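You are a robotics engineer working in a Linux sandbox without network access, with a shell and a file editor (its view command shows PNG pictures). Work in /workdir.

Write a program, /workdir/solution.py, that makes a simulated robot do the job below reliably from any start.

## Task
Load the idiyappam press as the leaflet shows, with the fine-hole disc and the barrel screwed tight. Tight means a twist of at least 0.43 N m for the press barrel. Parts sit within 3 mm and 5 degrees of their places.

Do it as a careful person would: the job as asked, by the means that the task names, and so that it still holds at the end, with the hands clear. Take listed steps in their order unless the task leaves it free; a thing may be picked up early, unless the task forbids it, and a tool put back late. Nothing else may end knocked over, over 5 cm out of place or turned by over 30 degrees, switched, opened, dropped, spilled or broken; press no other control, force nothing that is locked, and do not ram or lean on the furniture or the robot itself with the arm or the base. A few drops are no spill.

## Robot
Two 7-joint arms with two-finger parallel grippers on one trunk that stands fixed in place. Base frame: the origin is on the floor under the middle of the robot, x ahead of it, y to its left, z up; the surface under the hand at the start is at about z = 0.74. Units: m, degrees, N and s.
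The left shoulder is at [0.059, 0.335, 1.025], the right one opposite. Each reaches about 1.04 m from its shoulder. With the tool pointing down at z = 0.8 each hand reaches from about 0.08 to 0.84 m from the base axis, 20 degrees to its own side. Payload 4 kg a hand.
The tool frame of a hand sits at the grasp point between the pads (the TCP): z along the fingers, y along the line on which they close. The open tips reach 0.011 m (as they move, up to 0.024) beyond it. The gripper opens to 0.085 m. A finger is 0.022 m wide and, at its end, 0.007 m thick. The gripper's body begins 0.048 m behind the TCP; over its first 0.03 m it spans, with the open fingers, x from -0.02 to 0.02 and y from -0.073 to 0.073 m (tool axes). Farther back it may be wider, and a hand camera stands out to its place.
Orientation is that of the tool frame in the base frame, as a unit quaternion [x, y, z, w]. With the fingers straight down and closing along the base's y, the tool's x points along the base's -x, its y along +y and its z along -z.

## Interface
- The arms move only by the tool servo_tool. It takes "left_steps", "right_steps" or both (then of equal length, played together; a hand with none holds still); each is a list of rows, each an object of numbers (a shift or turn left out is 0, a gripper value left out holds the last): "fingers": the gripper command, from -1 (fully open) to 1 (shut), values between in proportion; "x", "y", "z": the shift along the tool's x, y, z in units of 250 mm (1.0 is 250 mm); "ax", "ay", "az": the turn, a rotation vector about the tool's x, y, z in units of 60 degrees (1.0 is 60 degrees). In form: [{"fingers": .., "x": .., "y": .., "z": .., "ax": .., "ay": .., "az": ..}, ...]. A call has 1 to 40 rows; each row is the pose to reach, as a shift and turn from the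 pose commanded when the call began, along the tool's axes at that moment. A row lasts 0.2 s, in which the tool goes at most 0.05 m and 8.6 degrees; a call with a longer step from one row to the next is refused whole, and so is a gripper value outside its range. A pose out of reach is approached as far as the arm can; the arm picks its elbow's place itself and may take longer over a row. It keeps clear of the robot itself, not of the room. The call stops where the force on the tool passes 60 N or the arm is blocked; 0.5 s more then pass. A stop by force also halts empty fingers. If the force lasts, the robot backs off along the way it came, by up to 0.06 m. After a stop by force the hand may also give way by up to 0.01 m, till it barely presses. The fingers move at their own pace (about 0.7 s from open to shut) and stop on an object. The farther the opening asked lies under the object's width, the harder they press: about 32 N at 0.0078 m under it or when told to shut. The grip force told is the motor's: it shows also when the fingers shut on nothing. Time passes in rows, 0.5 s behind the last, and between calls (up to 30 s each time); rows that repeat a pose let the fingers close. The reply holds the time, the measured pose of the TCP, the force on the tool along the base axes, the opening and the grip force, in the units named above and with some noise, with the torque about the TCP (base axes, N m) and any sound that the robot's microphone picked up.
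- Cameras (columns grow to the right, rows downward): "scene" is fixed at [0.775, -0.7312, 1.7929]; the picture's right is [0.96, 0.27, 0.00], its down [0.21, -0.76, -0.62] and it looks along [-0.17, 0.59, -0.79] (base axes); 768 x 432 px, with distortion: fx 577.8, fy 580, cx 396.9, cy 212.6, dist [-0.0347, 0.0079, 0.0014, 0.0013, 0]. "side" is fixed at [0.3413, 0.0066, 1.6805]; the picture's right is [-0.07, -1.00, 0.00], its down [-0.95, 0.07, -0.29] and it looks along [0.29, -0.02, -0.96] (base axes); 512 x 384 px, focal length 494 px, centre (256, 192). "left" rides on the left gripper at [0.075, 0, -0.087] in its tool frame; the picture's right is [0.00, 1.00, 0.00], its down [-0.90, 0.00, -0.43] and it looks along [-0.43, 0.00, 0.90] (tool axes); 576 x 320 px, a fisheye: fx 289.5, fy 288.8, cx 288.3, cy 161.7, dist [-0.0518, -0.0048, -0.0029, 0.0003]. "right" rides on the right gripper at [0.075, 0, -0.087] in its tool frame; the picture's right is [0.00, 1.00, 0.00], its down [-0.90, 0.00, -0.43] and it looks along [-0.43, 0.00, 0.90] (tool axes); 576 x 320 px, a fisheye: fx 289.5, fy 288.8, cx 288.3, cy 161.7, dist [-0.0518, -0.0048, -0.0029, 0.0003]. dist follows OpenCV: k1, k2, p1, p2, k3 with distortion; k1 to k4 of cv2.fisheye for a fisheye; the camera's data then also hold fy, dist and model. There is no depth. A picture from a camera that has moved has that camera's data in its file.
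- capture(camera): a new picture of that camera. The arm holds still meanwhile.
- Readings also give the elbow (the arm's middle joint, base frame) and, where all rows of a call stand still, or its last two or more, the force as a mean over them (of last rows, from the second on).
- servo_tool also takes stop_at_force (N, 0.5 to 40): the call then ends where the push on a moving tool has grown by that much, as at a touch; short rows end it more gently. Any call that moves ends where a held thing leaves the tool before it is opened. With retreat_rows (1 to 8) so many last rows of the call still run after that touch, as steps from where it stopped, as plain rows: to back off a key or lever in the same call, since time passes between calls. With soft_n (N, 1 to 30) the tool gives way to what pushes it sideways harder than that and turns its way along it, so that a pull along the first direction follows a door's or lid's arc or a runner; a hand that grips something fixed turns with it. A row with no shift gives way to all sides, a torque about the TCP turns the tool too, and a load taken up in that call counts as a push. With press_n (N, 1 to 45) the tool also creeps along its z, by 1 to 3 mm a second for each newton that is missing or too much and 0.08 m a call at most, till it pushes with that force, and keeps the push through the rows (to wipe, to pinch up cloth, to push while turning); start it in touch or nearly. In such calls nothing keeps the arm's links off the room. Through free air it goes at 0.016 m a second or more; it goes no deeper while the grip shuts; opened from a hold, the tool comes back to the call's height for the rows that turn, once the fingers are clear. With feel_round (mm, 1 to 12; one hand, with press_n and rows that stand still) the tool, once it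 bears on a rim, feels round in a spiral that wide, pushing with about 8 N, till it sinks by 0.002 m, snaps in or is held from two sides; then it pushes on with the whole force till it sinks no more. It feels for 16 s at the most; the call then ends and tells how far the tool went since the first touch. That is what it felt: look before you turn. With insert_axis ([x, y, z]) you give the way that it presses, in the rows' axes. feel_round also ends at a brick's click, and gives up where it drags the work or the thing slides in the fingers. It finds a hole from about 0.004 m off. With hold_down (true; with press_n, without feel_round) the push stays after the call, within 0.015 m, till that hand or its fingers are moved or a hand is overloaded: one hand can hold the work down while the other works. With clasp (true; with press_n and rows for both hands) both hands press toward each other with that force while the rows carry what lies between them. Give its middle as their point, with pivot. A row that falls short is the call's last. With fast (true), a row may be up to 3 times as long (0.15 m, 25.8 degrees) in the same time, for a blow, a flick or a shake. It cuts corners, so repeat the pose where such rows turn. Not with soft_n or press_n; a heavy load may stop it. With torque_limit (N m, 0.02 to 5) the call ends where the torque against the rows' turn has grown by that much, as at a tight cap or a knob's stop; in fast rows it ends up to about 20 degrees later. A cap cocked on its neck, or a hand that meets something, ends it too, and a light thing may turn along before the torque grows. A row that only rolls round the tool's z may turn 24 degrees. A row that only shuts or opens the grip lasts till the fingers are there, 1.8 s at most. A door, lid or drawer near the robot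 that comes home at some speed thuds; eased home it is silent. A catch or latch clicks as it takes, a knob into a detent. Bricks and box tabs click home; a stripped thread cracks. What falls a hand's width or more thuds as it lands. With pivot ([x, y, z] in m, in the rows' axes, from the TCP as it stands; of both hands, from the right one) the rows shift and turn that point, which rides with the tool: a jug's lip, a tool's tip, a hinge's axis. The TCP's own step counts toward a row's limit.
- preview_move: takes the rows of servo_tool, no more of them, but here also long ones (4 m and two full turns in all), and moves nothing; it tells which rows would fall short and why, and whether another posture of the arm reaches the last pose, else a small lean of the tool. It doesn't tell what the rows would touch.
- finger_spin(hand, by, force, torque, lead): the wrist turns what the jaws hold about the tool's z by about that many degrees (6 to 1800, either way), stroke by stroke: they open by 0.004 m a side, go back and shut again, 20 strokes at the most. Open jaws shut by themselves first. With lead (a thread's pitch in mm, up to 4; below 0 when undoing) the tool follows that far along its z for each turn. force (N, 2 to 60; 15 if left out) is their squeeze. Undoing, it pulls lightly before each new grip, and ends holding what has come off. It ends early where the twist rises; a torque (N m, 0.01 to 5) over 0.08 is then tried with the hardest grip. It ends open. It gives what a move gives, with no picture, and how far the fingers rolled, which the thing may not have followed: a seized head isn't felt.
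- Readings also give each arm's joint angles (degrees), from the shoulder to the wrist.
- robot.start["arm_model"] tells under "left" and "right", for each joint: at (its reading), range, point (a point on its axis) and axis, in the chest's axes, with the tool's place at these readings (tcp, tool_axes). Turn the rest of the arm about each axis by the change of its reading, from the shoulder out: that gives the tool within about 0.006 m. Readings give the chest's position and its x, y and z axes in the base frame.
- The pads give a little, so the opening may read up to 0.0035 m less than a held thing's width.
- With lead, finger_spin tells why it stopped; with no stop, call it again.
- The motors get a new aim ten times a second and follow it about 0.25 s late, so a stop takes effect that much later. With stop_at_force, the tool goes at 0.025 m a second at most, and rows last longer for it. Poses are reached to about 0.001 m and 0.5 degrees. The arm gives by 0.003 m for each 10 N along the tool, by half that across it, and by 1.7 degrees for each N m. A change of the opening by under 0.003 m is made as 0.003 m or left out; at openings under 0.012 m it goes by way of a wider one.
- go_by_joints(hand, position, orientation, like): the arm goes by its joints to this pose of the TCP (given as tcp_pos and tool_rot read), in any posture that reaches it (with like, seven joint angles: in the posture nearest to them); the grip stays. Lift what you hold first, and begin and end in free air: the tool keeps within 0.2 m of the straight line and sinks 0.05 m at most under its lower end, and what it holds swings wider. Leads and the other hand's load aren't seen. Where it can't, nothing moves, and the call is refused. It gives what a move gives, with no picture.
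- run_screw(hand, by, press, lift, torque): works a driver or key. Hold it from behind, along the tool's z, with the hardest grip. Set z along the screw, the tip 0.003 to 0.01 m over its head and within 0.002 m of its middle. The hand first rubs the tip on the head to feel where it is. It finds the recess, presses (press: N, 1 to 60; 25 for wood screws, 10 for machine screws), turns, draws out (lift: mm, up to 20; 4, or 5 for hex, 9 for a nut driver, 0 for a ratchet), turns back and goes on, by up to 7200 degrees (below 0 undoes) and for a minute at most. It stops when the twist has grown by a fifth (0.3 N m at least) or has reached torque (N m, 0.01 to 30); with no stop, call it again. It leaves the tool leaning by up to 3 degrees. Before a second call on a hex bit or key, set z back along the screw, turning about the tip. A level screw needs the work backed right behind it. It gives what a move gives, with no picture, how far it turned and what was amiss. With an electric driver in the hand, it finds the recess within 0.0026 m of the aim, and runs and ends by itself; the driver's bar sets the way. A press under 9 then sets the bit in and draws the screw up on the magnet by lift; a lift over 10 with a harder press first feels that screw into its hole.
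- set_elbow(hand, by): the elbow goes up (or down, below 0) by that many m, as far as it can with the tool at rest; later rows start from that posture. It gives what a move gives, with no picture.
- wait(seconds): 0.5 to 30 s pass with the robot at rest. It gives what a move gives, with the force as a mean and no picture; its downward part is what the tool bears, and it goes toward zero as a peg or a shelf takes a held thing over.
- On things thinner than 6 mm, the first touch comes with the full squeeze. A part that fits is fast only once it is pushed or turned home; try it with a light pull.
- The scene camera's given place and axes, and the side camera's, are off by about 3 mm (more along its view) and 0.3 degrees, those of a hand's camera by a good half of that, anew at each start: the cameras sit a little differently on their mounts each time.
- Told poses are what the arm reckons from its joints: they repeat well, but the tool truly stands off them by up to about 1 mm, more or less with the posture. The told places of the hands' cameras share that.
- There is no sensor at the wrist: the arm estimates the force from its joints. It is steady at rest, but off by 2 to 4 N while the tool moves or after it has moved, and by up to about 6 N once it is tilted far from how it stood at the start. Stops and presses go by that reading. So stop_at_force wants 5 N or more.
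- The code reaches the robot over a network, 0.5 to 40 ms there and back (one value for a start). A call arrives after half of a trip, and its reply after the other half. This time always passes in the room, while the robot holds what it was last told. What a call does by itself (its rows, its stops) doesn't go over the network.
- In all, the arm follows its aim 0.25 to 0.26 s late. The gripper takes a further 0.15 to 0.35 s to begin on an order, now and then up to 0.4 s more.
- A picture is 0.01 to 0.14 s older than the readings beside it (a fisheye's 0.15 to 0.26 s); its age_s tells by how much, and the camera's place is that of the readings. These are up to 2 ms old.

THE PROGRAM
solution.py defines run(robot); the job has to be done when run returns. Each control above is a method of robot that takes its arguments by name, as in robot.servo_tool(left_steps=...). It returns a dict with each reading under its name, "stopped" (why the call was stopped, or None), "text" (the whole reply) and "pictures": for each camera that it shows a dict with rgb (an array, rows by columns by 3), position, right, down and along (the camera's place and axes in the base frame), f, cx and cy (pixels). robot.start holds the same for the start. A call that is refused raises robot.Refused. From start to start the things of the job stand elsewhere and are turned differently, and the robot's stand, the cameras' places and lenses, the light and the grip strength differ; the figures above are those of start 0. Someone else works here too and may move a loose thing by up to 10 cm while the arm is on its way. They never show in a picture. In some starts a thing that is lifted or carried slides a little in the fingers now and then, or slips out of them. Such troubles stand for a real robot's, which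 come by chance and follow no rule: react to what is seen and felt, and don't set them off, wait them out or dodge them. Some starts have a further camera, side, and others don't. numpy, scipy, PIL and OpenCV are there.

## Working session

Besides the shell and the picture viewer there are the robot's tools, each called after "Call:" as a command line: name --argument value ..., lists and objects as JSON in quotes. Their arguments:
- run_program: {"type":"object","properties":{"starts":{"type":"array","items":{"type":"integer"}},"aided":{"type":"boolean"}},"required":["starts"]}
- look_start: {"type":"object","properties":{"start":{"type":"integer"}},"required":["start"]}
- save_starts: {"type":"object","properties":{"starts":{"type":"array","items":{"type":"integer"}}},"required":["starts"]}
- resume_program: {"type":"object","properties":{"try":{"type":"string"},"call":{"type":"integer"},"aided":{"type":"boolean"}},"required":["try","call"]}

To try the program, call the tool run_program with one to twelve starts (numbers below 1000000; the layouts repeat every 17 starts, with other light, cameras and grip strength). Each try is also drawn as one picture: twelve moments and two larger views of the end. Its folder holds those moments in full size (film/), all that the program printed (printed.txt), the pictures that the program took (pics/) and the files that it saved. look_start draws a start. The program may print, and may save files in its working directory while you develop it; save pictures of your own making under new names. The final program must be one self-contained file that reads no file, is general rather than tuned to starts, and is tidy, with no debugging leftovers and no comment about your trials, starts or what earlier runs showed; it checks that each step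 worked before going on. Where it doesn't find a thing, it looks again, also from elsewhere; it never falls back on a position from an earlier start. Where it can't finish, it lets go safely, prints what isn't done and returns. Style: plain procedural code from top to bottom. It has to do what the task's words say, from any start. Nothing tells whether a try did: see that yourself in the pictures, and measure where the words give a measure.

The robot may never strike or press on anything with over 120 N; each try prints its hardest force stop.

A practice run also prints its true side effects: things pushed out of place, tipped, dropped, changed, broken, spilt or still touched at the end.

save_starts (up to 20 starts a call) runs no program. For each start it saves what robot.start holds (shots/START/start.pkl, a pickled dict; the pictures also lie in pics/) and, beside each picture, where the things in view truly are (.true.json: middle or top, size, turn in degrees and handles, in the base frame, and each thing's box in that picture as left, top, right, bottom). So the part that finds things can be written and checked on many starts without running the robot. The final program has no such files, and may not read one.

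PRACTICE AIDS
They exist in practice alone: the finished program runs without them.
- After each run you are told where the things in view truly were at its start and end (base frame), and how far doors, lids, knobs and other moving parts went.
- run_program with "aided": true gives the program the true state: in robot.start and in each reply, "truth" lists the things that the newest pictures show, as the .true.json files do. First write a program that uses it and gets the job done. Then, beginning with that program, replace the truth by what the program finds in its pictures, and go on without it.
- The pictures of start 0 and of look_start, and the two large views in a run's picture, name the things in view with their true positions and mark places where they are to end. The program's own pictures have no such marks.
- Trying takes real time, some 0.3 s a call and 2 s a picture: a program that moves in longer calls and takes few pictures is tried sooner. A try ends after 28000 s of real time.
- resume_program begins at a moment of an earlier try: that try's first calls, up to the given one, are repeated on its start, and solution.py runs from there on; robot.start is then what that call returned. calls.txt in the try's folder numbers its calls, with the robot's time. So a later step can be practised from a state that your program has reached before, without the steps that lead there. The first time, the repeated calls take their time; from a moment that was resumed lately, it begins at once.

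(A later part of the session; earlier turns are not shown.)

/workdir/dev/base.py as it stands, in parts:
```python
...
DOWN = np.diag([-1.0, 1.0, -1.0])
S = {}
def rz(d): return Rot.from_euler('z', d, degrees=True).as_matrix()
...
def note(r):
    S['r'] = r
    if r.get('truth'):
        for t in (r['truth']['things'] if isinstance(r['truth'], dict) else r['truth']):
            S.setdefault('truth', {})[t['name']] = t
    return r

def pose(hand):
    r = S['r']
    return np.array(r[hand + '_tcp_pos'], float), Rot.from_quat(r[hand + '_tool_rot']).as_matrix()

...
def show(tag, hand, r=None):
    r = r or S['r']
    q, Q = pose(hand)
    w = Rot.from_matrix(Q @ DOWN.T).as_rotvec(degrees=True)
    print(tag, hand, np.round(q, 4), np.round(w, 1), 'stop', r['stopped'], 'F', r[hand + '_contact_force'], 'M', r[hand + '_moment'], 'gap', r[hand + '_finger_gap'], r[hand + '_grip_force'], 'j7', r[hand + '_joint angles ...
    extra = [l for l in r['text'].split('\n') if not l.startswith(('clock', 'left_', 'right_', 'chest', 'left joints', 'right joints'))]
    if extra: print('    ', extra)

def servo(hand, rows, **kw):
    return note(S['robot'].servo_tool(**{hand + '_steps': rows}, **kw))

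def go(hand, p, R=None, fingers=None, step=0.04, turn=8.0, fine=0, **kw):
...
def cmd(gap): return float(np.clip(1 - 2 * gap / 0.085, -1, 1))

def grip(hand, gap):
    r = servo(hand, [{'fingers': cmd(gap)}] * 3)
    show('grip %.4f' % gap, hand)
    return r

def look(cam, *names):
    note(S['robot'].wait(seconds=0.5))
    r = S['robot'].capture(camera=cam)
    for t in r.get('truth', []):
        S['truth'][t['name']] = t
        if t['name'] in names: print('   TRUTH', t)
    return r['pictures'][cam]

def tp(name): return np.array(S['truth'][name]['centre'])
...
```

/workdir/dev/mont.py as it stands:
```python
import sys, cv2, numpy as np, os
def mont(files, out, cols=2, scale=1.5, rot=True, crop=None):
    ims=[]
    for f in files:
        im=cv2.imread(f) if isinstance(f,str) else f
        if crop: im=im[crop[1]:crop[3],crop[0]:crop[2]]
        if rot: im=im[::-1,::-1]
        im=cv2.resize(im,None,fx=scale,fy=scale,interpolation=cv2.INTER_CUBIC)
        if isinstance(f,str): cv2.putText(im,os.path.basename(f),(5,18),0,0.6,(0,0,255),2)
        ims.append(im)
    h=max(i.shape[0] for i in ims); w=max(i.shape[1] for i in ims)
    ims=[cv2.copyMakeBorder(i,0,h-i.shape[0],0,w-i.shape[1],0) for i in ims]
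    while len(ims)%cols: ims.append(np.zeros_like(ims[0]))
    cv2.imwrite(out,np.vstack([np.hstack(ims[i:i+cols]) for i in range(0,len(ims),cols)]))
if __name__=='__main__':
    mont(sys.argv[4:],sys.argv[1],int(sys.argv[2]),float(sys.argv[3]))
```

Call:
run_program --starts '[0]' --aided true

```text
start 0: the program ran to its end; ended at 73 s after 75 calls; force stops 0; side effects: none; picture: runs/003_start0/film.png
truly, at the start (base frame, m): press ring middle [0.661, 0.002, 0.751], turned -84.0 degrees; fine-hole disc middle [0.603, 0.219, 0.757], turned -95.0 degrees; dough roll middle [0.621, -0.192, 0.77], turned -91.0 degrees; press plunger middle [0.72, -0.233, 0.795], turned -91.0 degrees; press barrel middle [0.707, 0.21, 0.791], turned -95.0 degrees; star disc middle [0.609, 0.289, 0.757], turned -95.0 degrees; slot disc middle [0.597, 0.149, 0.757], turned -95.0 degrees; blue tray middle [0.657, 0.214, 0.748], turned -95.0 degrees; green tray middle [0.675, -0.232, 0.745], turned -91.0 degrees
truly, at the end (base frame, m): press ring middle [0.499, 0.026, 0.751], turned -99.0 degrees; fine-hole disc middle [0.499, 0.026, 0.745], turned -95.0 degrees; dough roll middle [0.621, -0.192, 0.77], turned -91.0 degrees; press plunger middle [0.72, -0.233, 0.795], turned -91.0 degrees; press barrel middle [0.707, 0.21, 0.791], turned -95.0 degrees; slot disc middle [0.597, 0.149, 0.757], turned -95.0 degrees; blue tray middle [0.657, 0.214, 0.748], turned -95.0 degrees; star disc middle [0.609, 0.289, 0.757], turned -95.0 degrees; green tray middle [0.675, -0.232, 0.745], turned -91.0 degrees; leaflet middle [0.918, -0.028, 0.873], turned -91.0 degrees
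.0258 0.7997] [-0.1  0.  84.9] stop None F [-1.6, 1.7, -0.1] M [-0.21, -0.22, -0.06] gap 0.0488 15.3 j7 58.4 t 58.8
  fine left [0.4995 0.0257 0.7997] [ 0.3 -0.3 84.9] stop None F [0.4, 1.0, 0.5] M [-0.09, 0.02, 0.01] gap 0.0488 14.7 j7 58.2 t 59.7
  fine left [0.4991 0.0268 0.8004] [-0.1  0.  84.9] stop None F [1.5, 0.6, 1.3] M [-0.03, 0.17, -0.09] gap 0.0488 15.1 j7 58.5 t 60.6
  fine left [0.4992 0.0257 0.8001] [-0.1  0.  84.9] stop None F [1.3, -1.0, 0.6] M [0.2, 0.19, 0.0] gap 0.0488 15.4 j7 58.4 t 61.5
   TRUTH {'name': 'press ring', 'centre': [0.499, 0.026, 0.751], 'size': [0.059, 0.059, 0.022], 'yaw': -99.0, 'tilt': 0, 'foot_top_z': [0.74, 0.762]}
   TRUTH {'name': 'fine-hole disc', 'centre': [0.499, 0.026, 0.782], 'size': [0.049, 0.049, 0.002], 'yaw': -95.0, 'tilt': 1, 'foot_top_z': [0.78, 0.784]}
go   [0.499 0.026 0.78 ] left [0.4992 0.0259 0.7835] [ 0.1  0.1 85.2] stop stopped in row 21 (left hand): the force on the tool changed by as much as was asked; the commanded pose now lies on the row's line, as far along as the tool got F [1.3, 0.4, 2.2] M [-0.04, 0.05, 0.1] gap 0.0488 14.8 j7 58.0 t 67.4
     ["stopped in row 21 (left hand): the force on the tool changed by as much as was asked; the commanded pose now lies on the row's line, as far along as the tool got"]
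   TRUTH {'name': 'press ring', 'centre': [0.499, 0.026, 0.751], 'size': [0.059, 0.059, 0.022], 'yaw': -99.0, 'tilt': 0, 'foot_top_z': [0.74, 0.762]}
   TRUTH {'name': 'fine-hole disc', 'centre': [0.499, 0.026, 0.765], 'size': [0.049, 0.049, 0.002], 'yaw': -95.0, 'tilt': 1, 'foot_top_z': [0.763, 0.767]}
grip 0.0560 left [0.4992 0.0259 0.7835] [ 0.1  0.1 85.2] stop None F [1.7, 0.3, 1.7] M [-0.02, 0.07, 0.1] gap 0.0556 0.1 j7 58.0 t 69.8
   TRUTH {'name': 'press ring', 'centre': [0.499, 0.026, 0.751], 'size': [0.059, 0.059, 0.022], 'yaw': -99.0, 'tilt': 0, 'foot_top_z': [0.74, 0.762]}
   TRUTH {'name': 'fine-hole disc', 'centre': [0.499, 0.026, 0.745], 'size': [0.049, 0.049, 0.002], 'yaw': -95.0, 'tilt': 0, 'foot_top_z': [0.744, 0.746]}
go   [0.499 0.026 0.82 ] left [0.4991 0.0261 0.8199] [ 0.1  0.1 85.2] stop None F [-0.4, 0.5, -0.4] M [-0.07, -0.12, 0.16] gap 0.0556 0.2 j7 58.0 t 71.8
   TRUTH {'name': 'press ring', 'centre': [0.499, 0.026, 0.751], 'size': [0.059, 0.059, 0.022], 'yaw': -99.0, 'tilt': 0, 'foot_top_z': [0.74, 0.762]}
   TRUTH {'name': 'fine-hole disc', 'centre': [0.499, 0.026, 0.745], 'size': [0.049, 0.049, 0.002], 'yaw': -95.0, 'tilt': 0, 'foot_top_z': [0.744, 0.746]}
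```

```bash
cd /workdir && R=$(ls -d runs/* | tail -1); cat $R/printed.txt; ls $R/pics | grep png | tr '\n' ' '
```

```text
go   [ 0.4  -0.35  1.  ] right [ 0.3995 -0.3495  1.    ] [ 0.  -0.1  0. ] stop None F [-1.7, 1.0, 0.8] M [-0.44, -0.36, 0.01] gap 0.0852 0.0 j7 150.9 t 1.6
go   [0.661 0.002 0.86 ] left [0.6608 0.002  0.8606] [0.  0.  0.1] stop None F [1.6, -1.4, -0.4] M [0.2, 0.13, 0.09] gap 0.0852 0.1 j7 143.8 t 4.4
  fine left [0.6615 0.0022 0.8591] [0.  0.  0.1] stop None F [1.0, -1.2, -0.3] M [0.28, 0.07, 0.14] gap 0.0852 0.0 j7 143.9 t 5.4
  fine left [0.6606 0.0019 0.8603] [ 0.   0.  -0.5] stop None F [2.1, 0.8, 0.3] M [-0.07, 0.22, 0.08] gap 0.0852 0.1 j7 144.2 t 6.3
  fine left [0.6606 0.0019 0.8601] [0.  0.  0.1] stop None F [2.5, 0.3, 0.1] M [0.04, 0.22, 0.03] gap 0.0852 0.0 j7 143.7 t 7.2
go   [0.661 0.002 0.8  ] left [0.6614 0.0022 0.8003] [0.  0.  0.1] stop None F [0.6, -0.1, -0.6] M [-0.03, 0.19, -0.01] gap 0.0852 0.1 j7 142.7 t 9.4
  fine left [0.6613 0.0022 0.8   ] [0.  0.  0.1] stop None F [0.4, -0.1, -0.1] M [-0.04, 0.12, 0.0] gap 0.0852 0.1 j7 142.7 t 10.4
  fine left [0.6613 0.0022 0.8   ] [0.  0.  0.1] stop None F [0.3, -0.1, -0.1] M [-0.04, 0.11, 0.0] gap 0.0852 0.1 j7 142.7 t 11.3
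  fine left [0.661  0.0008 0.7997] [ 0.   0.  -0.5] stop None F [0.2, -0.7, 0.9] M [0.17, 0.13, -0.01] gap 0.0852 0.1 j7 143.1 t 12.2
go   [0.661  0.002  0.7633] left [0.6599 0.0027 0.7624] [0.  0.1 0.1] stop None F [2.1, 1.0, -0.9] M [-0.02, 0.15, 0.08] gap 0.0852 0.1 j7 142.1 t 14.2
  fine left [0.6612 0.0021 0.7633] [0.  0.  0.1] stop None F [1.4, -0.4, -0.1] M [0.06, 0.13, 0.05] gap 0.0852 0.1 j7 142.2 t 15.2
  fine left [0.6613 0.0021 0.7636] [0.  0.  0.1] stop None F [1.3, -0.5, -0.1] M [0.08, 0.12, 0.06] gap 0.0852 0.1 j7 142.2 t 16.1
  fine left [0.6613 0.0021 0.7635] [0.  0.  0.1] stop None F [1.3, -0.4, 0.0] M [0.07, 0.13, 0.06] gap 0.0852 0.0 j7 142.2 t 17.0
grip 0.0000 left [6.609e-01 6.000e-04 7.684e-01] [-0.1 -0.5 -0.3] stop None F [-1.2, -1.4, 5.6] M [0.25, 0.1, -0.05] gap 0.006 31.9 j7 142.3 t 20.2
   TRUTH {'name': 'press ring', 'centre': [0.661, 0.026, 0.751], 'size': [0.059, 0.059, 0.022], 'yaw': -99.0, 'tilt': 0, 'foot_top_z': [0.74, 0.762]}
go   [0.661 0.002 0.78 ] left [0.6613 0.0033 0.7752] [0.2 0.2 0.2] stop None F [0.5, 0.0, -3.7] M [-0.23, 0.05, -0.07] gap 0.006 31.5 j7 142.4 t 22.2
go   [0.5  0.   0.78] left [ 4.993e-01 -6.000e-04  7.809e-01] [0.  0.  0.2] stop None F [0.3, 1.1, -1.7] M [-0.21, -0.03, 0.05] gap 0.006 31.4 j7 125.9 t 24.0
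  fine left [ 0.5007 -0.      0.7793] [-0.1  0.  -0.3] stop None F [-0.2, -0.5, -0.9] M [0.04, -0.07, 0.14] gap 0.006 30.6 j7 126.4 t 24.9
  fine left [0.5006 0.0009 0.7802] [-0.1 -0.1  0.2] stop None F [0.5, -0.7, 0.7] M [0.03, -0.03, 0.1] gap 0.006 31.2 j7 126.0 t 25.8
  fine left [ 4.997e-01 -7.000e-04  7.800e-01] [ 0.3  0.1 -0.3] stop None F [0.1, 0.9, -1.5] M [-0.18, -0.06, -0.06] gap 0.006 31.2 j7 126.2 t 26.8
   TRUTH {'name': 'press ring', 'centre': [0.5, 0.026, 0.763], 'size': [0.059, 0.059, 0.022], 'yaw': -99.0, 'tilt': 1, 'foot_top_z': [0.752, 0.774]}
go   [0.5   0.    0.755] left [ 4.998e-01 -6.000e-04  7.685e-01] [0.  0.  0.1] stop stopped in row 9 (left hand): the force on the tool changed by as much as was asked; the commanded pose now lies on the row's line, as far along as the tool got F [0.4, -1.4, 1.8] M [0.22, 0.04, 0.07] gap 0.006 30.8 j7 125.6 t 30.1
     ["stopped in row 9 (left hand): the force on the tool changed by as much as was asked; the commanded pose now lies on the row's line, as far along as the tool got"]
   TRUTH {'name': 'press ring', 'centre': [0.5, 0.025, 0.751], 'size': [0.059, 0.059, 0.022], 'yaw': -99.0, 'tilt': 0, 'foot_top_z': [0.74, 0.762]}
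grip 0.0850 left [ 4.999e-01 -7.000e-04  7.684e-01] [ 0.  -0.1  0.1] stop None F [0.4, -1.7, 1.8] M [0.23, 0.04, 0.09] gap 0.0852 0.1 j7 125.5 t 33.3
   TRUTH {'name': 'press ring', 'centre': [0.499, 0.026, 0.751], 'size': [0.059, 0.059, 0.022], 'yaw': -99.0, 'tilt': 0, 'foot_top_z': [0.74, 0.762]}
go   [0.5 0.  0.8] left [5.000e-01 7.000e-04 8.004e-01] [-0.2  0.3  0. ] stop None F [0.0, 1.7, 0.1] M [-0.35, -0.06, -0.01] gap 0.0852 0.1 j7 126.7 t 35.3
   TRUTH {'name': 'press ring', 'centre': [0.499, 0.026, 0.751], 'size': [0.059, 0.059, 0.022], 'yaw': -99.0, 'tilt': 0, 'foot_top_z': [0.74, 0.762]}
go   [0.573 0.219 0.88 ] left [0.573  0.2189 0.881 ] [-0.1  0.  84.8] stop None F [0.4, -1.1, -1.0] M [0.09, -0.04, 0.02] gap 0.0704 0.0 j7 81.2 t 39.3
go   [0.603 0.219 0.8  ] left [0.6032 0.2193 0.8   ] [ 0.3 -0.3 85.2] stop None F [1.4, -0.2, -0.7] M [-0.05, 0.12, 0.08] gap 0.0704 0.1 j7 80.7 t 41.7
  fine left [0.6032 0.2195 0.8   ] [-0.3 -0.1 85.2] stop None F [1.1, -0.4, -1.4] M [-0.02, 0.0, -0.02] gap 0.0704 0.0 j7 81.1 t 42.7
  fine left [0.6023 0.2182 0.7995] [ 0.3  0.  84.8] stop None F [0.1, -0.2, -2.2] M [0.02, 0.08, 0.01] gap 0.0704 0.1 j7 81.1 t 43.6
  fine left [0.6031 0.2193 0.8001] [ 0.3  0.  84.8] stop None F [1.3, -0.5, -0.7] M [0.08, 0.01, -0.01] gap 0.0704 0.1 j7 81.2 t 44.5
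go   [0.603  0.219  0.7758] left [0.6031 0.2185 0.7755] [-0.3  0.4 85.2] stop None F [0.9, 0.3, 0.2] M [-0.12, 0.08, 0.11] gap 0.0704 0.0 j7 80.9 t 46.5
  fine left [0.6026 0.2192 0.7757] [-0.1 -0.4 84.7] stop None F [0.6, 0.0, -1.1] M [-0.07, 0.08, 0.11] gap 0.0704 0.0 j7 80.8 t 47.5
  fine left [0.604  0.2193 0.776 ] [ 0.3  0.1 85.3] stop None F [-1.4, 0.0, 0.4] M [-0.08, -0.29, -0.06] gap 0.0704 0.0 j7 80.6 t 48.4
  fine left [0.6019 0.2185 0.7756] [-0.1  0.  85.1] stop None F [-0.9, 0.2, -1.6] M [-0.03, -0.11, 0.04] gap 0.0704 0.0 j7 80.9 t 49.3
grip 0.0440 left [0.6021 0.2184 0.7757] [-0.1  0.  85.1] stop None F [-0.9, 0.1, -1.5] M [-0.02, -0.11, 0.04] gap 0.0488 15.2 j7 80.9 t 52.6
   TRUTH {'name': 'fine-hole disc', 'centre': [0.602, 0.219, 0.757], 'size': [0.049, 0.049, 0.002], 'yaw': -95.0, 'tilt': 1, 'foot_top_z': [0.756, 0.759]}
go   [0.603 0.219 0.805] left [0.6037 0.2193 0.8051] [-0.1  0.  85.1] stop None F [-1.7, 0.0, -0.5] M [-0.08, -0.22, -0.07] gap 0.0488 15.6 j7 81.0 t 54.6
   TRUTH {'name': 'fine-hole disc', 'centre': [0.603, 0.22, 0.787], 'size': [0.049, 0.049, 0.002], 'yaw': -95.0, 'tilt': 1, 'foot_top_z': [0.785, 0.788]}
go   [0.523 0.219 0.805] left [0.5221 0.2194 0.8049] [-0.1  0.  84.9] stop None F [1.4, -0.4, -1.3] M [0.08, 0.08, 0.06] gap 0.0488 15.4 j7 78.1 t 57.0
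go   [0.499 0.026 0.8  ] left [0.4986 0.0258 0.7997] [-0.1  0.  84.9] stop None F [-1.6, 1.7, -0.1] M [-0.21, -0.22, -0.06] gap 0.0488 15.3 j7 58.4 t 58.8
  fine left [0.4995 0.0257 0.7997] [ 0.3 -0.3 84.9] stop None F [0.4, 1.0, 0.5] M [-0.09, 0.02, 0.01] gap 0.0488 14.7 j7 58.2 t 59.7
  fine left [0.4991 0.0268 0.8004] [-0.1  0.  84.9] stop None F [1.5, 0.6, 1.3] M [-0.03, 0.17, -0.09] gap 0.0488 15.1 j7 58.5 t 60.6
  fine left [0.4992 0.0257 0.8001] [-0.1  0.  84.9] stop None F [1.3, -1.0, 0.6] M [0.2, 0.19, 0.0] gap 0.0488 15.4 j7 58.4 t 61.5
   TRUTH {'name': 'press ring', 'centre': [0.499, 0.026, 0.751], 'size': [0.059, 0.059, 0.022], 'yaw': -99.0, 'tilt': 0, 'foot_top_z': [0.74, 0.762]}
   TRUTH {'name': 'fine-hole disc', 'centre': [0.499, 0.026, 0.782], 'size': [0.049, 0.049, 0.002], 'yaw': -95.0, 'tilt': 1, 'foot_top_z': [0.78, 0.784]}
go   [0.499 0.026 0.78 ] left [0.4992 0.0259 0.7835] [ 0.1  0.1 85.2] stop stopped in row 21 (left hand): the force on the tool changed by as much as was asked; the commanded pose now lies on the row's line, as far along as the tool got F [1.3, 0.4, 2.2] M [-0.04, 0.05, 0.1] gap 0.0488 14.8 j7 58.0 t 67.4
     ["stopped in row 21 (left hand): the force on the tool changed by as much as was asked; the commanded pose now lies on the row's line, as far along as the tool got"]
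   TRUTH {'name': 'press ring', 'centre': [0.499, 0.026, 0.751], 'size': [0.059, 0.059, 0.022], 'yaw': -99.0, 'tilt': 0, 'foot_top_z': [0.74, 0.762]}
   TRUTH {'name': 'fine-hole disc', 'centre': [0.499, 0.026, 0.765], 'size': [0.049, 0.049, 0.002], 'yaw': -95.0, 'tilt': 1, 'foot_top_z': [0.763, 0.767]}
grip 0.0560 left [0.4992 0.0259 0.7835] [ 0.1  0.1 85.2] stop None F [1.7, 0.3, 1.7] M [-0.02, 0.07, 0.1] gap 0.0556 0.1 j7 58.0 t 69.8
   TRUTH {'name': 'press ring', 'centre': [0.499, 0.026, 0.751], 'size': [0.059, 0.059, 0.022], 'yaw': -99.0, 'tilt': 0, 'foot_top_z': [0.74, 0.762]}
   TRUTH {'name': 'fine-hole disc', 'centre': [0.499, 0.026, 0.745], 'size': [0.049, 0.049, 0.002], 'yaw': -95.0, 'tilt': 0, 'foot_top_z': [0.744, 0.746]}
go   [0.499 0.026 0.82 ] left [0.4991 0.0261 0.8199] [ 0.1  0.1 85.2] stop None F [-0.4, 0.5, -0.4] M [-0.07, -0.12, 0.16] gap 0.0556 0.2 j7 58.0 t 71.8
   TRUTH {'name': 'press ring', 'centre': [0.499, 0.026, 0.751], 'size': [0.059, 0.059, 0.022], 'yaw': -99.0, 'tilt': 0, 'foot_top_z': [0.74, 0.762]}
   TRUTH {'name': 'fine-hole disc', 'centre': [0.499, 0.026, 0.745], 'size': [0.049, 0.049, 0.002], 'yaw': -95.0, 'tilt': 0, 'foot_top_z': [0.744, 0.746]}
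000_left.png 000_right.png 000_scene.png 000_side.png 008_left.png 015_left.png 022_left.png 025_left.png 034_left.png 037_left.png 041_left.png 044_left.png 048_left.png 055_left.png 062_left.png 065_left.png 069_left.png 077_left.png 081_left.png 084_left.png 088_left.png 
```

```bash
cd /workdir && P=runs/003_start0/pics; python3 dev/mont.py v/a.png 3 1.1 $P/008_left.png $P/015_left.png $P/022_left.png $P/025_left.png $P/044_left.png $P/048_left.png $P/055_left.png $P/062_left.png $P/069_left.png $P/077_left.png $P/081_left.png $P/088_left.png
```

```text
(no output)
```

View /workdir/v/a.png

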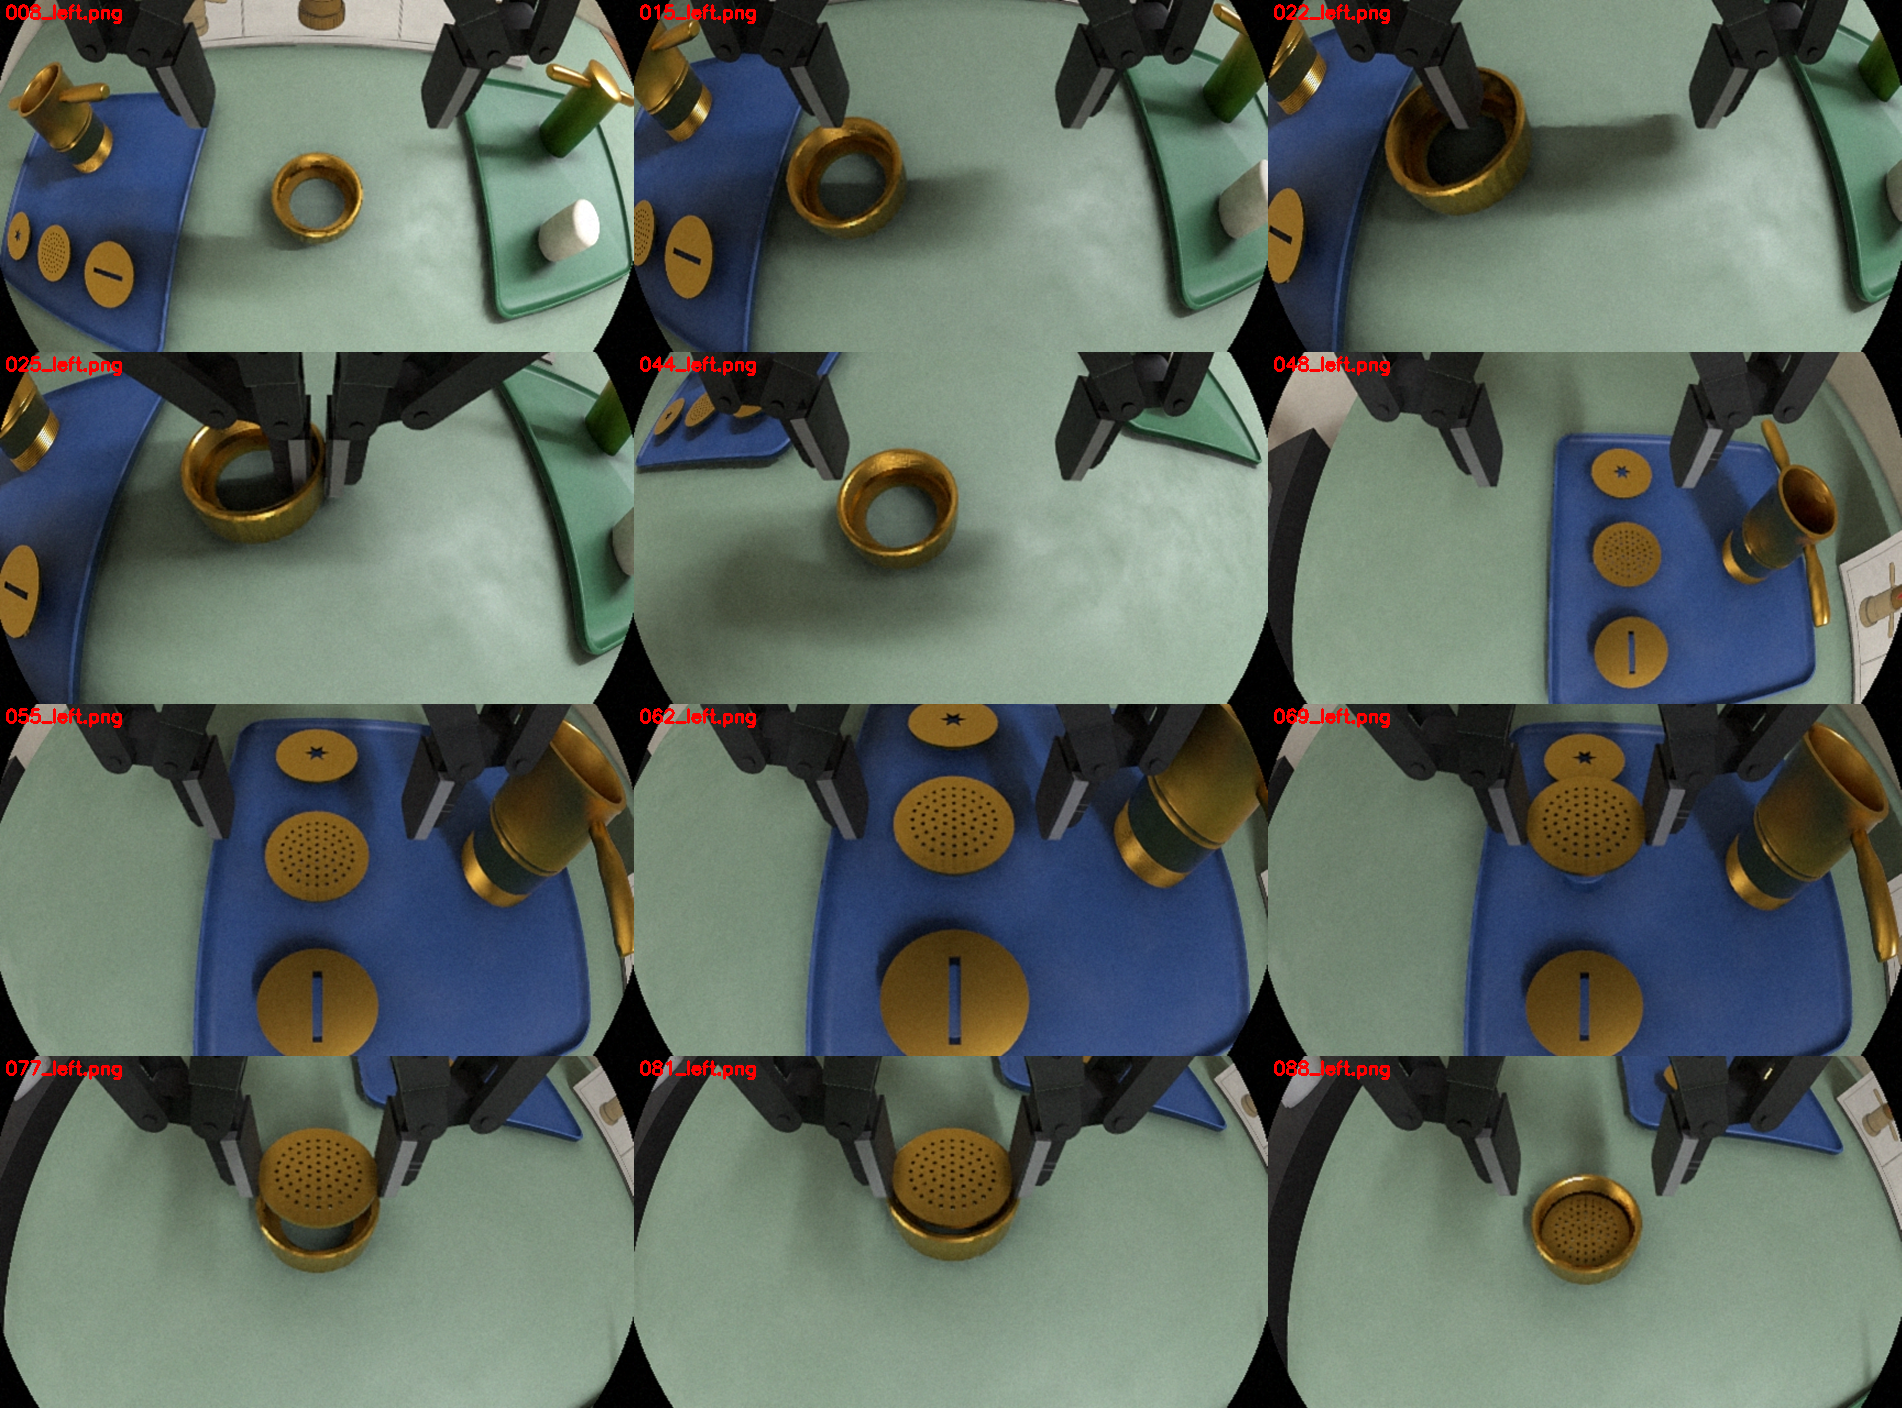

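```bash
cd /workdir && cat dev/base.py > solution.py && cat >> solution.py <<'EOF'

def run(robot):
    S['robot'] = robot
    note(robot.start)
    h = 'left'
    look('scene')
    look(h)
    ring = tp('press ring')
    b = np.array([0.707, 0.21])
    R = rz(85) @ DOWN
    go(h, [0.5, 0.026, 0.90], R, fingers=cmd(0.085))
    go(h, [b[0], b[1], 0.89], R)
    look(h, 'press barrel')
    go(h, [b[0], b[1], 0.83], R, fine=2)
    look(h, 'press barrel')
    grip(h, 0.0)
    look(h, 'press barrel')
    go(h, [b[0], b[1], 0.87], R)
    look(h, 'press barrel')
    go(h, [0.62, 0.05, 0.87], R)
    go(h, [ring[0], ring[1], 0.87], R)
    R = rz(270) @ DOWN
    go(h, [ring[0], ring[1], 0.87], rz(180) @ DOWN)
    go(h, [ring[0], ring[1], 0.86], R, fine=2)
    look(h, 'press barrel', 'press ring')
    go(h, [ring[0], ring[1], 0.825], R, stop_at_force=6, step=0.002)
    look(h, 'press barrel', 'press ring')
    for i in range(6):
        servo(h, [{'az': (k + 1) * 7.5 / 60} for k in range(6)], press_n=10)
        show('turn', h)
        look(h, 'press barrel', 'press ring')
EOF
```

```text
(no output)
```

Call:
resume_program --try "runs/003_start0" --call 75 --aided true

```text
start 0: the program ran to its end; ended at 122 s after 48 calls; force stops 0; side effects: press barrel is still touched; picture: runs/004_start0/film.png
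truly, at the start (base frame, m): press ring middle [0.661, 0.002, 0.751], turned -84.0 degrees; fine-hole disc middle [0.603, 0.219, 0.757], turned -95.0 degrees; dough roll middle [0.621, -0.192, 0.77], turned -91.0 degrees; press plunger middle [0.72, -0.233, 0.795], turned -91.0 degrees; press barrel middle [0.707, 0.21, 0.791], turned -95.0 degrees; star disc middle [0.609, 0.289, 0.757], turned -95.0 degrees; slot disc middle [0.597, 0.149, 0.757], turned -95.0 degrees; blue tray middle [0.657, 0.214, 0.748], turned -95.0 degrees; green tray middle [0.675, -0.232, 0.745], turned -91.0 degrees
truly, at the end (base frame, m): press ring middle [0.499, 0.025, 0.751], turned -127.0 degrees; fine-hole disc middle [0.499, 0.025, 0.745], turned -123.0 degrees; dough roll middle [0.621, -0.192, 0.77], turned -91.0 degrees; press plunger middle [0.72, -0.233, 0.795], turned -91.0 degrees; press barrel middle [0.499, 0.025, 0.799], turned -179.0 degrees; slot disc middle [0.597, 0.149, 0.757], turned -95.0 degrees; blue tray middle [0.657, 0.214, 0.748], turned -95.0 degrees; star disc middle [0.609, 0.289, 0.757], turned -95.0 degrees; green tray middle [0.675, -0.232, 0.745], turned -91.0 degrees; leaflet middle [0.918, -0.028, 0.873], turned -91.0 degrees
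] gap 0.05 32.1 j7 -59.5 t 107.2
   TRUTH {'name': 'press ring', 'centre': [0.5, 0.026, 0.751], 'size': [0.059, 0.059, 0.022], 'yaw': -111.0, 'tilt': 0, 'foot_top_z': [0.74, 0.762]}
   TRUTH {'name': 'press barrel', 'centre': [0.5, 0.026, 0.8], 'size': [0.149, 0.05, 0.095], 'yaw': 45.0, 'tilt': 0, 'foot_top_z': [0.752, 0.847]}
turn left [0.5002 0.0258 0.8384] [ -0.4   0.2 179.8] stop None F [0.5, 2.9, 5.2] M [-0.15, 0.07, 0.11] gap 0.05 31.6 j7 -22.1 t 110.0
   TRUTH {'name': 'press ring', 'centre': [0.5, 0.026, 0.751], 'size': [0.059, 0.059, 0.022], 'yaw': -111.0, 'tilt': 0, 'foot_top_z': [0.74, 0.762]}
   TRUTH {'name': 'press barrel', 'centre': [0.5, 0.026, 0.8], 'size': [0.149, 0.05, 0.095], 'yaw': 0.0, 'tilt': 0, 'foot_top_z': [0.752, 0.847]}
turn left [0.5005 0.0247 0.8382] [-4.00e-01  1.00e-01  1.35e+02] stop None F [0.6, 0.6, 5.7] M [-0.1, 0.01, 0.14] gap 0.05 32.8 j7 14.5 t 112.8
   TRUTH {'name': 'press ring', 'centre': [0.501, 0.024, 0.751], 'size': [0.059, 0.059, 0.022], 'yaw': -117.0, 'tilt': 0, 'foot_top_z': [0.74, 0.762]}
   TRUTH {'name': 'press barrel', 'centre': [0.501, 0.024, 0.799], 'size': [0.149, 0.05, 0.095], 'yaw': -45.0, 'tilt': 0, 'foot_top_z': [0.752, 0.847]}
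turn left [0.5007 0.0246 0.8378] [-0.3  0.1 89.8] stop None F [1.5, -0.5, 4.8] M [0.04, 0.02, 0.06] gap 0.05 32.1 j7 51.6 t 115.7
   TRUTH {'name': 'press ring', 'centre': [0.5, 0.024, 0.751], 'size': [0.059, 0.059, 0.022], 'yaw': -118.0, 'tilt': 0, 'foot_top_z': [0.74, 0.762]}
   TRUTH {'name': 'press barrel', 'centre': [0.5, 0.024, 0.799], 'size': [0.149, 0.05, 0.095], 'yaw': -90.0, 'tilt': 0, 'foot_top_z': [0.752, 0.847]}
turn left [0.5002 0.0242 0.8372] [-0.1 -0.1 44.8] stop None F [0.8, -0.8, 7.6] M [0.14, 0.11, -0.05] gap 0.05 31.7 j7 88.0 t 118.5
   TRUTH {'name': 'press ring', 'centre': [0.5, 0.024, 0.751], 'size': [0.059, 0.059, 0.022], 'yaw': -121.0, 'tilt': 0, 'foot_top_z': [0.74, 0.762]}
   TRUTH {'name': 'press barrel', 'centre': [0.5, 0.024, 0.799], 'size': [0.149, 0.05, 0.095], 'yaw': -135.0, 'tilt': 0, 'foot_top_z': [0.751, 0.846]}
turn left [0.4998 0.0247 0.8369] [-0.1 -0.2 -0.2] stop None F [0.4, 0.1, 6.2] M [-0.16, 0.21, 0.02] gap 0.05 31.4 j7 125.3 t 121.3
   TRUTH {'name': 'press ring', 'centre': [0.499, 0.025, 0.751], 'size': [0.059, 0.059, 0.022], 'yaw': -127.0, 'tilt': 0, 'foot_top_z': [0.74, 0.762]}
   TRUTH {'name': 'press barrel', 'centre': [0.499, 0.025, 0.799], 'size': [0.149, 0.05, 0.095], 'yaw': -179.0, 'tilt': 0, 'foot_top_z': [0.751, 0.846]}
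```

```bash
cd /workdir && R=$(ls -d runs/* | tail -1); echo $R; cut -c1-230 $R/printed.txt | sed "s/'size': [^]]*], //" | grep -v '^     \["stopped'; ls $R/pics | grep png | tr '\n' ' '
```

```text
runs/004_start0
go   [0.5   0.026 0.9  ] left [0.4995 0.0259 0.9003] [ 0.   0.1 84.8] stop None F [-0.5, 0.2, -2.5] M [-0.05, -0.15, -0.03] gap 0.0852 0.1 j7 58.5 t 76.3
go   [0.707 0.21  0.89 ] left [0.7067 0.2111 0.8902] [-0.1 -0.1 85.3] stop None F [-0.5, -1.1, -1.3] M [0.13, -0.11, 0.03] gap 0.0852 0.1 j7 82.8 t 78.4
   TRUTH {'name': 'press barrel', 'centre': [0.707, 0.21, 0.791], 'yaw': -95.0, 'tilt': 0, 'foot_top_z': [0.744, 0.839]}
go   [0.707 0.21  0.83 ] left [0.707  0.2096 0.8295] [ 0.   0.1 84.7] stop None F [-0.8, -0.4, 0.8] M [0.08, -0.17, 0.06] gap 0.0852 0.0 j7 83.7 t 80.6
  fine left [0.7071 0.2096 0.8299] [ 0.   0.1 85.2] stop None F [0.6, 0.1, 0.5] M [-0.05, 0.08, 0.13] gap 0.0852 0.1 j7 83.2 t 81.6
  fine left [0.7076 0.2101 0.8306] [ 0.4 -0.1 84.7] stop None F [0.3, 1.2, -0.4] M [-0.25, -0.11, 0.15] gap 0.0852 0.0 j7 83.5 t 82.5
   TRUTH {'name': 'press barrel', 'centre': [0.707, 0.21, 0.791], 'yaw': -95.0, 'tilt': 0, 'foot_top_z': [0.744, 0.839]}
grip 0.0000 left [0.7075 0.2101 0.8305] [ 0.3 -0.1 84.9] stop None F [0.6, 1.3, -0.4] M [-0.21, -0.05, 0.14] gap 0.05 31.7 j7 83.4 t 85.5
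   TRUTH {'name': 'press barrel', 'centre': [0.707, 0.21, 0.791], 'yaw': -95.0, 'tilt': 0, 'foot_top_z': [0.744, 0.839]}
go   [0.707 0.21  0.87 ] left [0.7063 0.2103 0.87  ] [-0.1  0.1 84.9] stop None F [0.8, 0.8, -4.4] M [-0.22, -0.08, 0.02] gap 0.05 32.4 j7 83.5 t 87.7
   TRUTH {'name': 'press barrel', 'centre': [0.706, 0.21, 0.831], 'yaw': -95.0, 'tilt': 0, 'foot_top_z': [0.783, 0.879]}
go   [0.62 0.05 0.87] left [0.6206 0.0502 0.8701] [-0.1  0.  84.9] stop None F [1.7, 0.8, -3.5] M [-0.06, 0.23, -0.08] gap 0.05 31.8 j7 67.0 t 90.5
go   [0.499 0.026 0.87 ] left [0.4988 0.0256 0.8694] [ 0.1  0.  85.1] stop None F [1.1, -1.7, -4.6] M [0.37, 0.02, 0.07] gap 0.05 31.7 j7 58.7 t 92.0
go   [0.499 0.026 0.87 ] left [0.5    0.0252 0.8704] [  -0.2   -0.  -179.7] stop None F [0.8, 0.9, -4.2] M [-0.17, 0.02, 0.03] gap 0.05 31.7 j7 -22.0 t 95.1
go   [0.499 0.026 0.86 ] left [0.4983 0.0258 0.8596] [  0.3   0.1 -90.3] stop None F [-0.3, 0.9, -4.0] M [-0.11, -0.1, 0.07] gap 0.05 31.2 j7 -98.1 t 98.3
  fine left [0.4993 0.0266 0.8604] [ -0.1  -0.4 -89.8] stop None F [1.1, -1.5, -3.9] M [0.17, 0.12, -0.04] gap 0.05 31.7 j7 -98.1 t 99.2
  fine left [0.4984 0.0262 0.8602] [  0.3   0.1 -89.8] stop None F [2.0, 0.4, -4.0] M [-0.03, 0.22, -0.04] gap 0.05 31.5 j7 -98.5 t 100.1
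   TRUTH {'name': 'press ring', 'centre': [0.499, 0.026, 0.751], 'yaw': -99.0, 'tilt': 0, 'foot_top_z': [0.74, 0.762]}
   TRUTH {'name': 'press barrel', 'centre': [0.498, 0.027, 0.821], 'yaw': 90.0, 'tilt': 0, 'foot_top_z': [0.773, 0.869]}
go   [0.499 0.026 0.825] left [0.499  0.0262 0.8391] [  0.1   0.  -89.8] stop stopped in row 13 (left hand): the force on the tool changed by as much as was asked; the commanded pose now lies on the row's line, as far along as the
   TRUTH {'name': 'press ring', 'centre': [0.499, 0.027, 0.751], 'yaw': -99.0, 'tilt': 0, 'foot_top_z': [0.74, 0.762]}
   TRUTH {'name': 'press barrel', 'centre': [0.499, 0.026, 0.8], 'yaw': 90.0, 'tilt': 0, 'foot_top_z': [0.752, 0.848]}
turn left [0.5003 0.0256 0.8387] [-0.00e+00 -1.00e-01 -1.35e+02] stop None F [-0.6, 1.5, 4.7] M [-0.06, 0.1, 0.07] gap 0.05 32.1 j7 -59.5 t 107.2
   TRUTH {'name': 'press ring', 'centre': [0.5, 0.026, 0.751], 'yaw': -111.0, 'tilt': 0, 'foot_top_z': [0.74, 0.762]}
   TRUTH {'name': 'press barrel', 'centre': [0.5, 0.026, 0.8], 'yaw': 45.0, 'tilt': 0, 'foot_top_z': [0.752, 0.847]}
turn left [0.5002 0.0258 0.8384] [ -0.4   0.2 179.8] stop None F [0.5, 2.9, 5.2] M [-0.15, 0.07, 0.11] gap 0.05 31.6 j7 -22.1 t 110.0
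   TRUTH {'name': 'press ring', 'centre': [0.5, 0.026, 0.751], 'yaw': -111.0, 'tilt': 0, 'foot_top_z': [0.74, 0.762]}
   TRUTH {'name': 'press barrel', 'centre': [0.5, 0.026, 0.8], 'yaw': 0.0, 'tilt': 0, 'foot_top_z': [0.752, 0.847]}
turn left [0.5005 0.0247 0.8382] [-4.00e-01  1.00e-01  1.35e+02] stop None F [0.6, 0.6, 5.7] M [-0.1, 0.01, 0.14] gap 0.05 32.8 j7 14.5 t 112.8
   TRUTH {'name': 'press ring', 'centre': [0.501, 0.024, 0.751], 'yaw': -117.0, 'tilt': 0, 'foot_top_z': [0.74, 0.762]}
   TRUTH {'name': 'press barrel', 'centre': [0.501, 0.024, 0.799], 'yaw': -45.0, 'tilt': 0, 'foot_top_z': [0.752, 0.847]}
turn left [0.5007 0.0246 0.8378] [-0.3  0.1 89.8] stop None F [1.5, -0.5, 4.8] M [0.04, 0.02, 0.06] gap 0.05 32.1 j7 51.6 t 115.7
   TRUTH {'name': 'press ring', 'centre': [0.5, 0.024, 0.751], 'yaw': -118.0, 'tilt': 0, 'foot_top_z': [0.74, 0.762]}
   TRUTH {'name': 'press barrel', 'centre': [0.5, 0.024, 0.799], 'yaw': -90.0, 'tilt': 0, 'foot_top_z': [0.752, 0.847]}
turn left [0.5002 0.0242 0.8372] [-0.1 -0.1 44.8] stop None F [0.8, -0.8, 7.6] M [0.14, 0.11, -0.05] gap 0.05 31.7 j7 88.0 t 118.5
   TRUTH {'name': 'press ring', 'centre': [0.5, 0.024, 0.751], 'yaw': -121.0, 'tilt': 0, 'foot_top_z': [0.74, 0.762]}
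   TRUTH {'name': 'press barrel', 'centre': [0.5, 0.024, 0.799], 'yaw': -135.0, 'tilt': 0, 'foot_top_z': [0.751, 0.846]}
turn left [0.4998 0.0247 0.8369] [-0.1 -0.2 -0.2] stop None F [0.4, 0.1, 6.2] M [-0.16, 0.21, 0.02] gap 0.05 31.4 j7 125.3 t 121.3
   TRUTH {'name': 'press ring', 'centre': [0.499, 0.025, 0.751], 'yaw': -127.0, 'tilt': 0, 'foot_top_z': [0.74, 0.762]}
   TRUTH {'name': 'press barrel', 'centre': [0.499, 0.025, 0.799], 'yaw': -179.0, 'tilt': 0, 'foot_top_z': [0.751, 0.846]}
089_left.png 091_scene.png 093_left.png 098_left.png 103_left.png 107_left.png 110_left.png 120_left.png 124_left.png 127_left.png 131_left.png 134_left.png 138_left.png 141_left.png 144_left.png 
```

```bash
cd /workdir && tail -2 runs/004_start0/calls.txt; cat > dev/last.sh <<'EOF'
#!/bin/bash
R=$(ls -d /workdir/runs/* | tail -1); echo $R
sed -e "s/'size': [^]]*], //" -e "s/; the commanded pose now lies on the row's line, as far along as the tool got//" -e "s/the force on the tool changed by as much as was asked/FORCE/" $R/printed.txt | grep -v '^     \["stopped' | cut -c1-${1:-260}
ls $R/pics | grep png | tr '\n' ' '; tail -1 $R/calls.txt
EOF
chmod +x dev/last.sh; sed -i "s/^S = {}/S = {}\nnp.set_printoptions(suppress=True, linewidth=200)/" dev/base.py; cat dev/base.py > solution.py && cat >> solution.py <<'EOF'

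def brief():
    note(S['robot'].wait(seconds=0.5))
    r = S['robot'].capture(camera='side')
    print('    ', [(t['name'][6:], t['centre'], t['yaw']) for t in r['truth'] if t['name'] in ('press ring', 'press barrel')], S['r']['left_moment'], S['r']['left_contact_force'])

def run(robot):
    S['robot'] = robot
    note(robot.start)
    h = 'left'
    for s in range(6):
        p, R = pose(h)
        grip(h, 0.07)
        go(h, p + [0, 0, 0.035], R)
        servo(h, [{'az': -(k + 1) * 22.5 / 60} for k in range(8)])
        R2 = rz(180) @ R
        go(h, p, R2)
        grip(h, 0.0)
        for i in range(2):
            r = servo(h, [{'az': (k + 1) * 7.5 / 60} for k in range(12)], press_n=25)
            show('turn', h)
            brief()
EOF
```

```text
122 122.3 s wait
123 122.3 s capture
```

Call:
resume_program --try "runs/004_start0" --call 123 --aided true

```text
start 0: the program ran to its end; ended at 227 s after 66 calls; force stops 0; side effects: press barrel is still touched; picture: runs/005_start0/film.png
truly, at the start (base frame, m): press ring middle [0.661, 0.002, 0.751], turned -84.0 degrees; fine-hole disc middle [0.603, 0.219, 0.757], turned -95.0 degrees; dough roll middle [0.621, -0.192, 0.77], turned -91.0 degrees; press plunger middle [0.72, -0.233, 0.795], turned -91.0 degrees; press barrel middle [0.707, 0.21, 0.791], turned -95.0 degrees; star disc middle [0.609, 0.289, 0.757], turned -95.0 degrees; slot disc middle [0.597, 0.149, 0.757], turned -95.0 degrees; blue tray middle [0.657, 0.214, 0.748], turned -95.0 degrees; green tray middle [0.675, -0.232, 0.745], turned -91.0 degrees
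truly, at the end (base frame, m): press ring middle [0.502, 0.024, 0.751], turned 51.0 degrees; dough roll middle [0.621, -0.192, 0.77], turned -91.0 degrees; press plunger middle [0.72, -0.233, 0.795], turned -91.0 degrees; press barrel middle [0.502, 0.024, 0.794], turned -56.0 degrees; slot disc middle [0.597, 0.149, 0.757], turned -95.0 degrees; blue tray middle [0.657, 0.214, 0.748], turned -95.0 degrees; star disc middle [0.609, 0.289, 0.757], turned -95.0 degrees; green tray middle [0.675, -0.232, 0.745], turned -91.0 degrees; leaflet middle [0.918, -0.028, 0.873], turned -91.0 degrees
] [-2.9, 3.0, 26.3]
turn left [0.5013 0.0234 0.8128] [-0.1 -0.5  0. ] stop None F [-5.3, 2.9, 25.9] M [0.29, 0.0, 0.1] gap 0.0492 32.0 j7 167.3 t 190.8
     [('ring', [0.501, 0.023, 0.751], 175.0), ('barrel', [0.501, 0.023, 0.796], -56.0)] [0.31, -0.02, 0.1] [-5.3, 2.9, 25.9]
grip 0.0700 left [0.5021 0.0238 0.8127] [ 0.  -0.5  0. ] stop None F [-1.6, -0.1, 1.3] M [0.07, -0.32, 0.05] gap 0.07 0.1 j7 167.0 t 193.8
go   [0.5014 0.0234 0.8478] left [0.4999 0.0241 0.8345] [-0.2 -0.1  0. ] stop None F [-0.7, -3.3, -1.4] M [0.52, -0.17, -0.03] gap 0.07 0.0 j7 163.1 t 194.9
go   [0.5014 0.0234 0.8128] left [0.5014 0.0242 0.8124] [  -0.5   -0.  -179.9] stop None F [-1.1, -0.5, -0.6] M [0.14, -0.14, 0.11] gap 0.07 0.1 j7 10.9 t 199.1
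grip 0.0000 left [0.5015 0.0238 0.8139] [  -0.7   -0.2 -179.9] stop None F [-1.6, -0.4, 0.4] M [0.2, -0.4, 0.03] gap 0.0488 31.6 j7 10.9 t 200.8
turn left [0.502  0.0238 0.8123] [ 0.   0.  90.3] stop None F [-6.3, 2.9, 24.9] M [0.2, -0.18, 0.08] gap 0.0492 31.5 j7 92.3 t 203.8
     [('ring', [0.502, 0.024, 0.751], -67.0), ('barrel', [0.502, 0.024, 0.795], 34.0)] [0.31, -0.18, 0.06] [-5.9, 2.2, 24.8]
turn left [0.5021 0.0237 0.8118] [0.  0.  0.5] stop None F [-5.2, 5.0, 22.8] M [0.15, -0.04, 0.14] gap 0.0492 32.1 j7 167.1 t 207.9
     [('ring', [0.502, 0.024, 0.751], -67.0), ('barrel', [0.502, 0.024, 0.795], -56.0)] [0.14, -0.05, 0.17] [-5.2, 5.0, 22.2]
grip 0.0700 left [0.5025 0.024  0.812 ] [0.  0.  0.3] stop None F [-0.1, 0.1, -0.1] M [-0.06, -0.03, 0.04] gap 0.07 0.0 j7 167.0 t 211.1
go   [0.5021 0.0237 0.8468] left [0.5015 0.0237 0.8335] [-0.1  0.5  0.3] stop None F [-0.3, 0.5, -0.6] M [-0.02, -0.09, -0.17] gap 0.07 0.0 j7 163.1 t 212.0
go   [0.5021 0.0237 0.8118] left [0.5023 0.0244 0.812 ] [  0.4  -0.2 180. ] stop None F [2.2, 0.8, -1.4] M [-0.13, 0.24, 0.08] gap 0.07 0.0 j7 11.0 t 216.3
grip 0.0000 left [0.5024 0.0236 0.8129] [  0.4   0.4 180. ] stop None F [0.1, -1.8, 1.7] M [-0.18, 0.21, 0.0] gap 0.0492 31.2 j7 11.0 t 218.5
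turn left [0.5022 0.0239 0.8119] [-0.1  0.1 90.2] stop None F [-6.6, 4.0, 27.7] M [-0.4, 0.18, 0.02] gap 0.0492 31.7 j7 92.7 t 221.4
     [('ring', [0.502, 0.024, 0.751], 51.0), ('barrel', [0.502, 0.024, 0.795], 34.0)] [-0.33, 0.15, 0.01] [-6.3, 3.8, 26.8]
turn left [0.5024 0.0239 0.8114] [0.  0.  0.3] stop None F [-5.1, 0.9, 25.3] M [0.36, 0.33, 0.03] gap 0.0492 31.6 j7 167.4 t 225.4
     [('ring', [0.502, 0.024, 0.751], 51.0), ('barrel', [0.502, 0.024, 0.794], -56.0)] [0.33, 0.28, -0.01] [-5.1, 0.6, 24.8]
```

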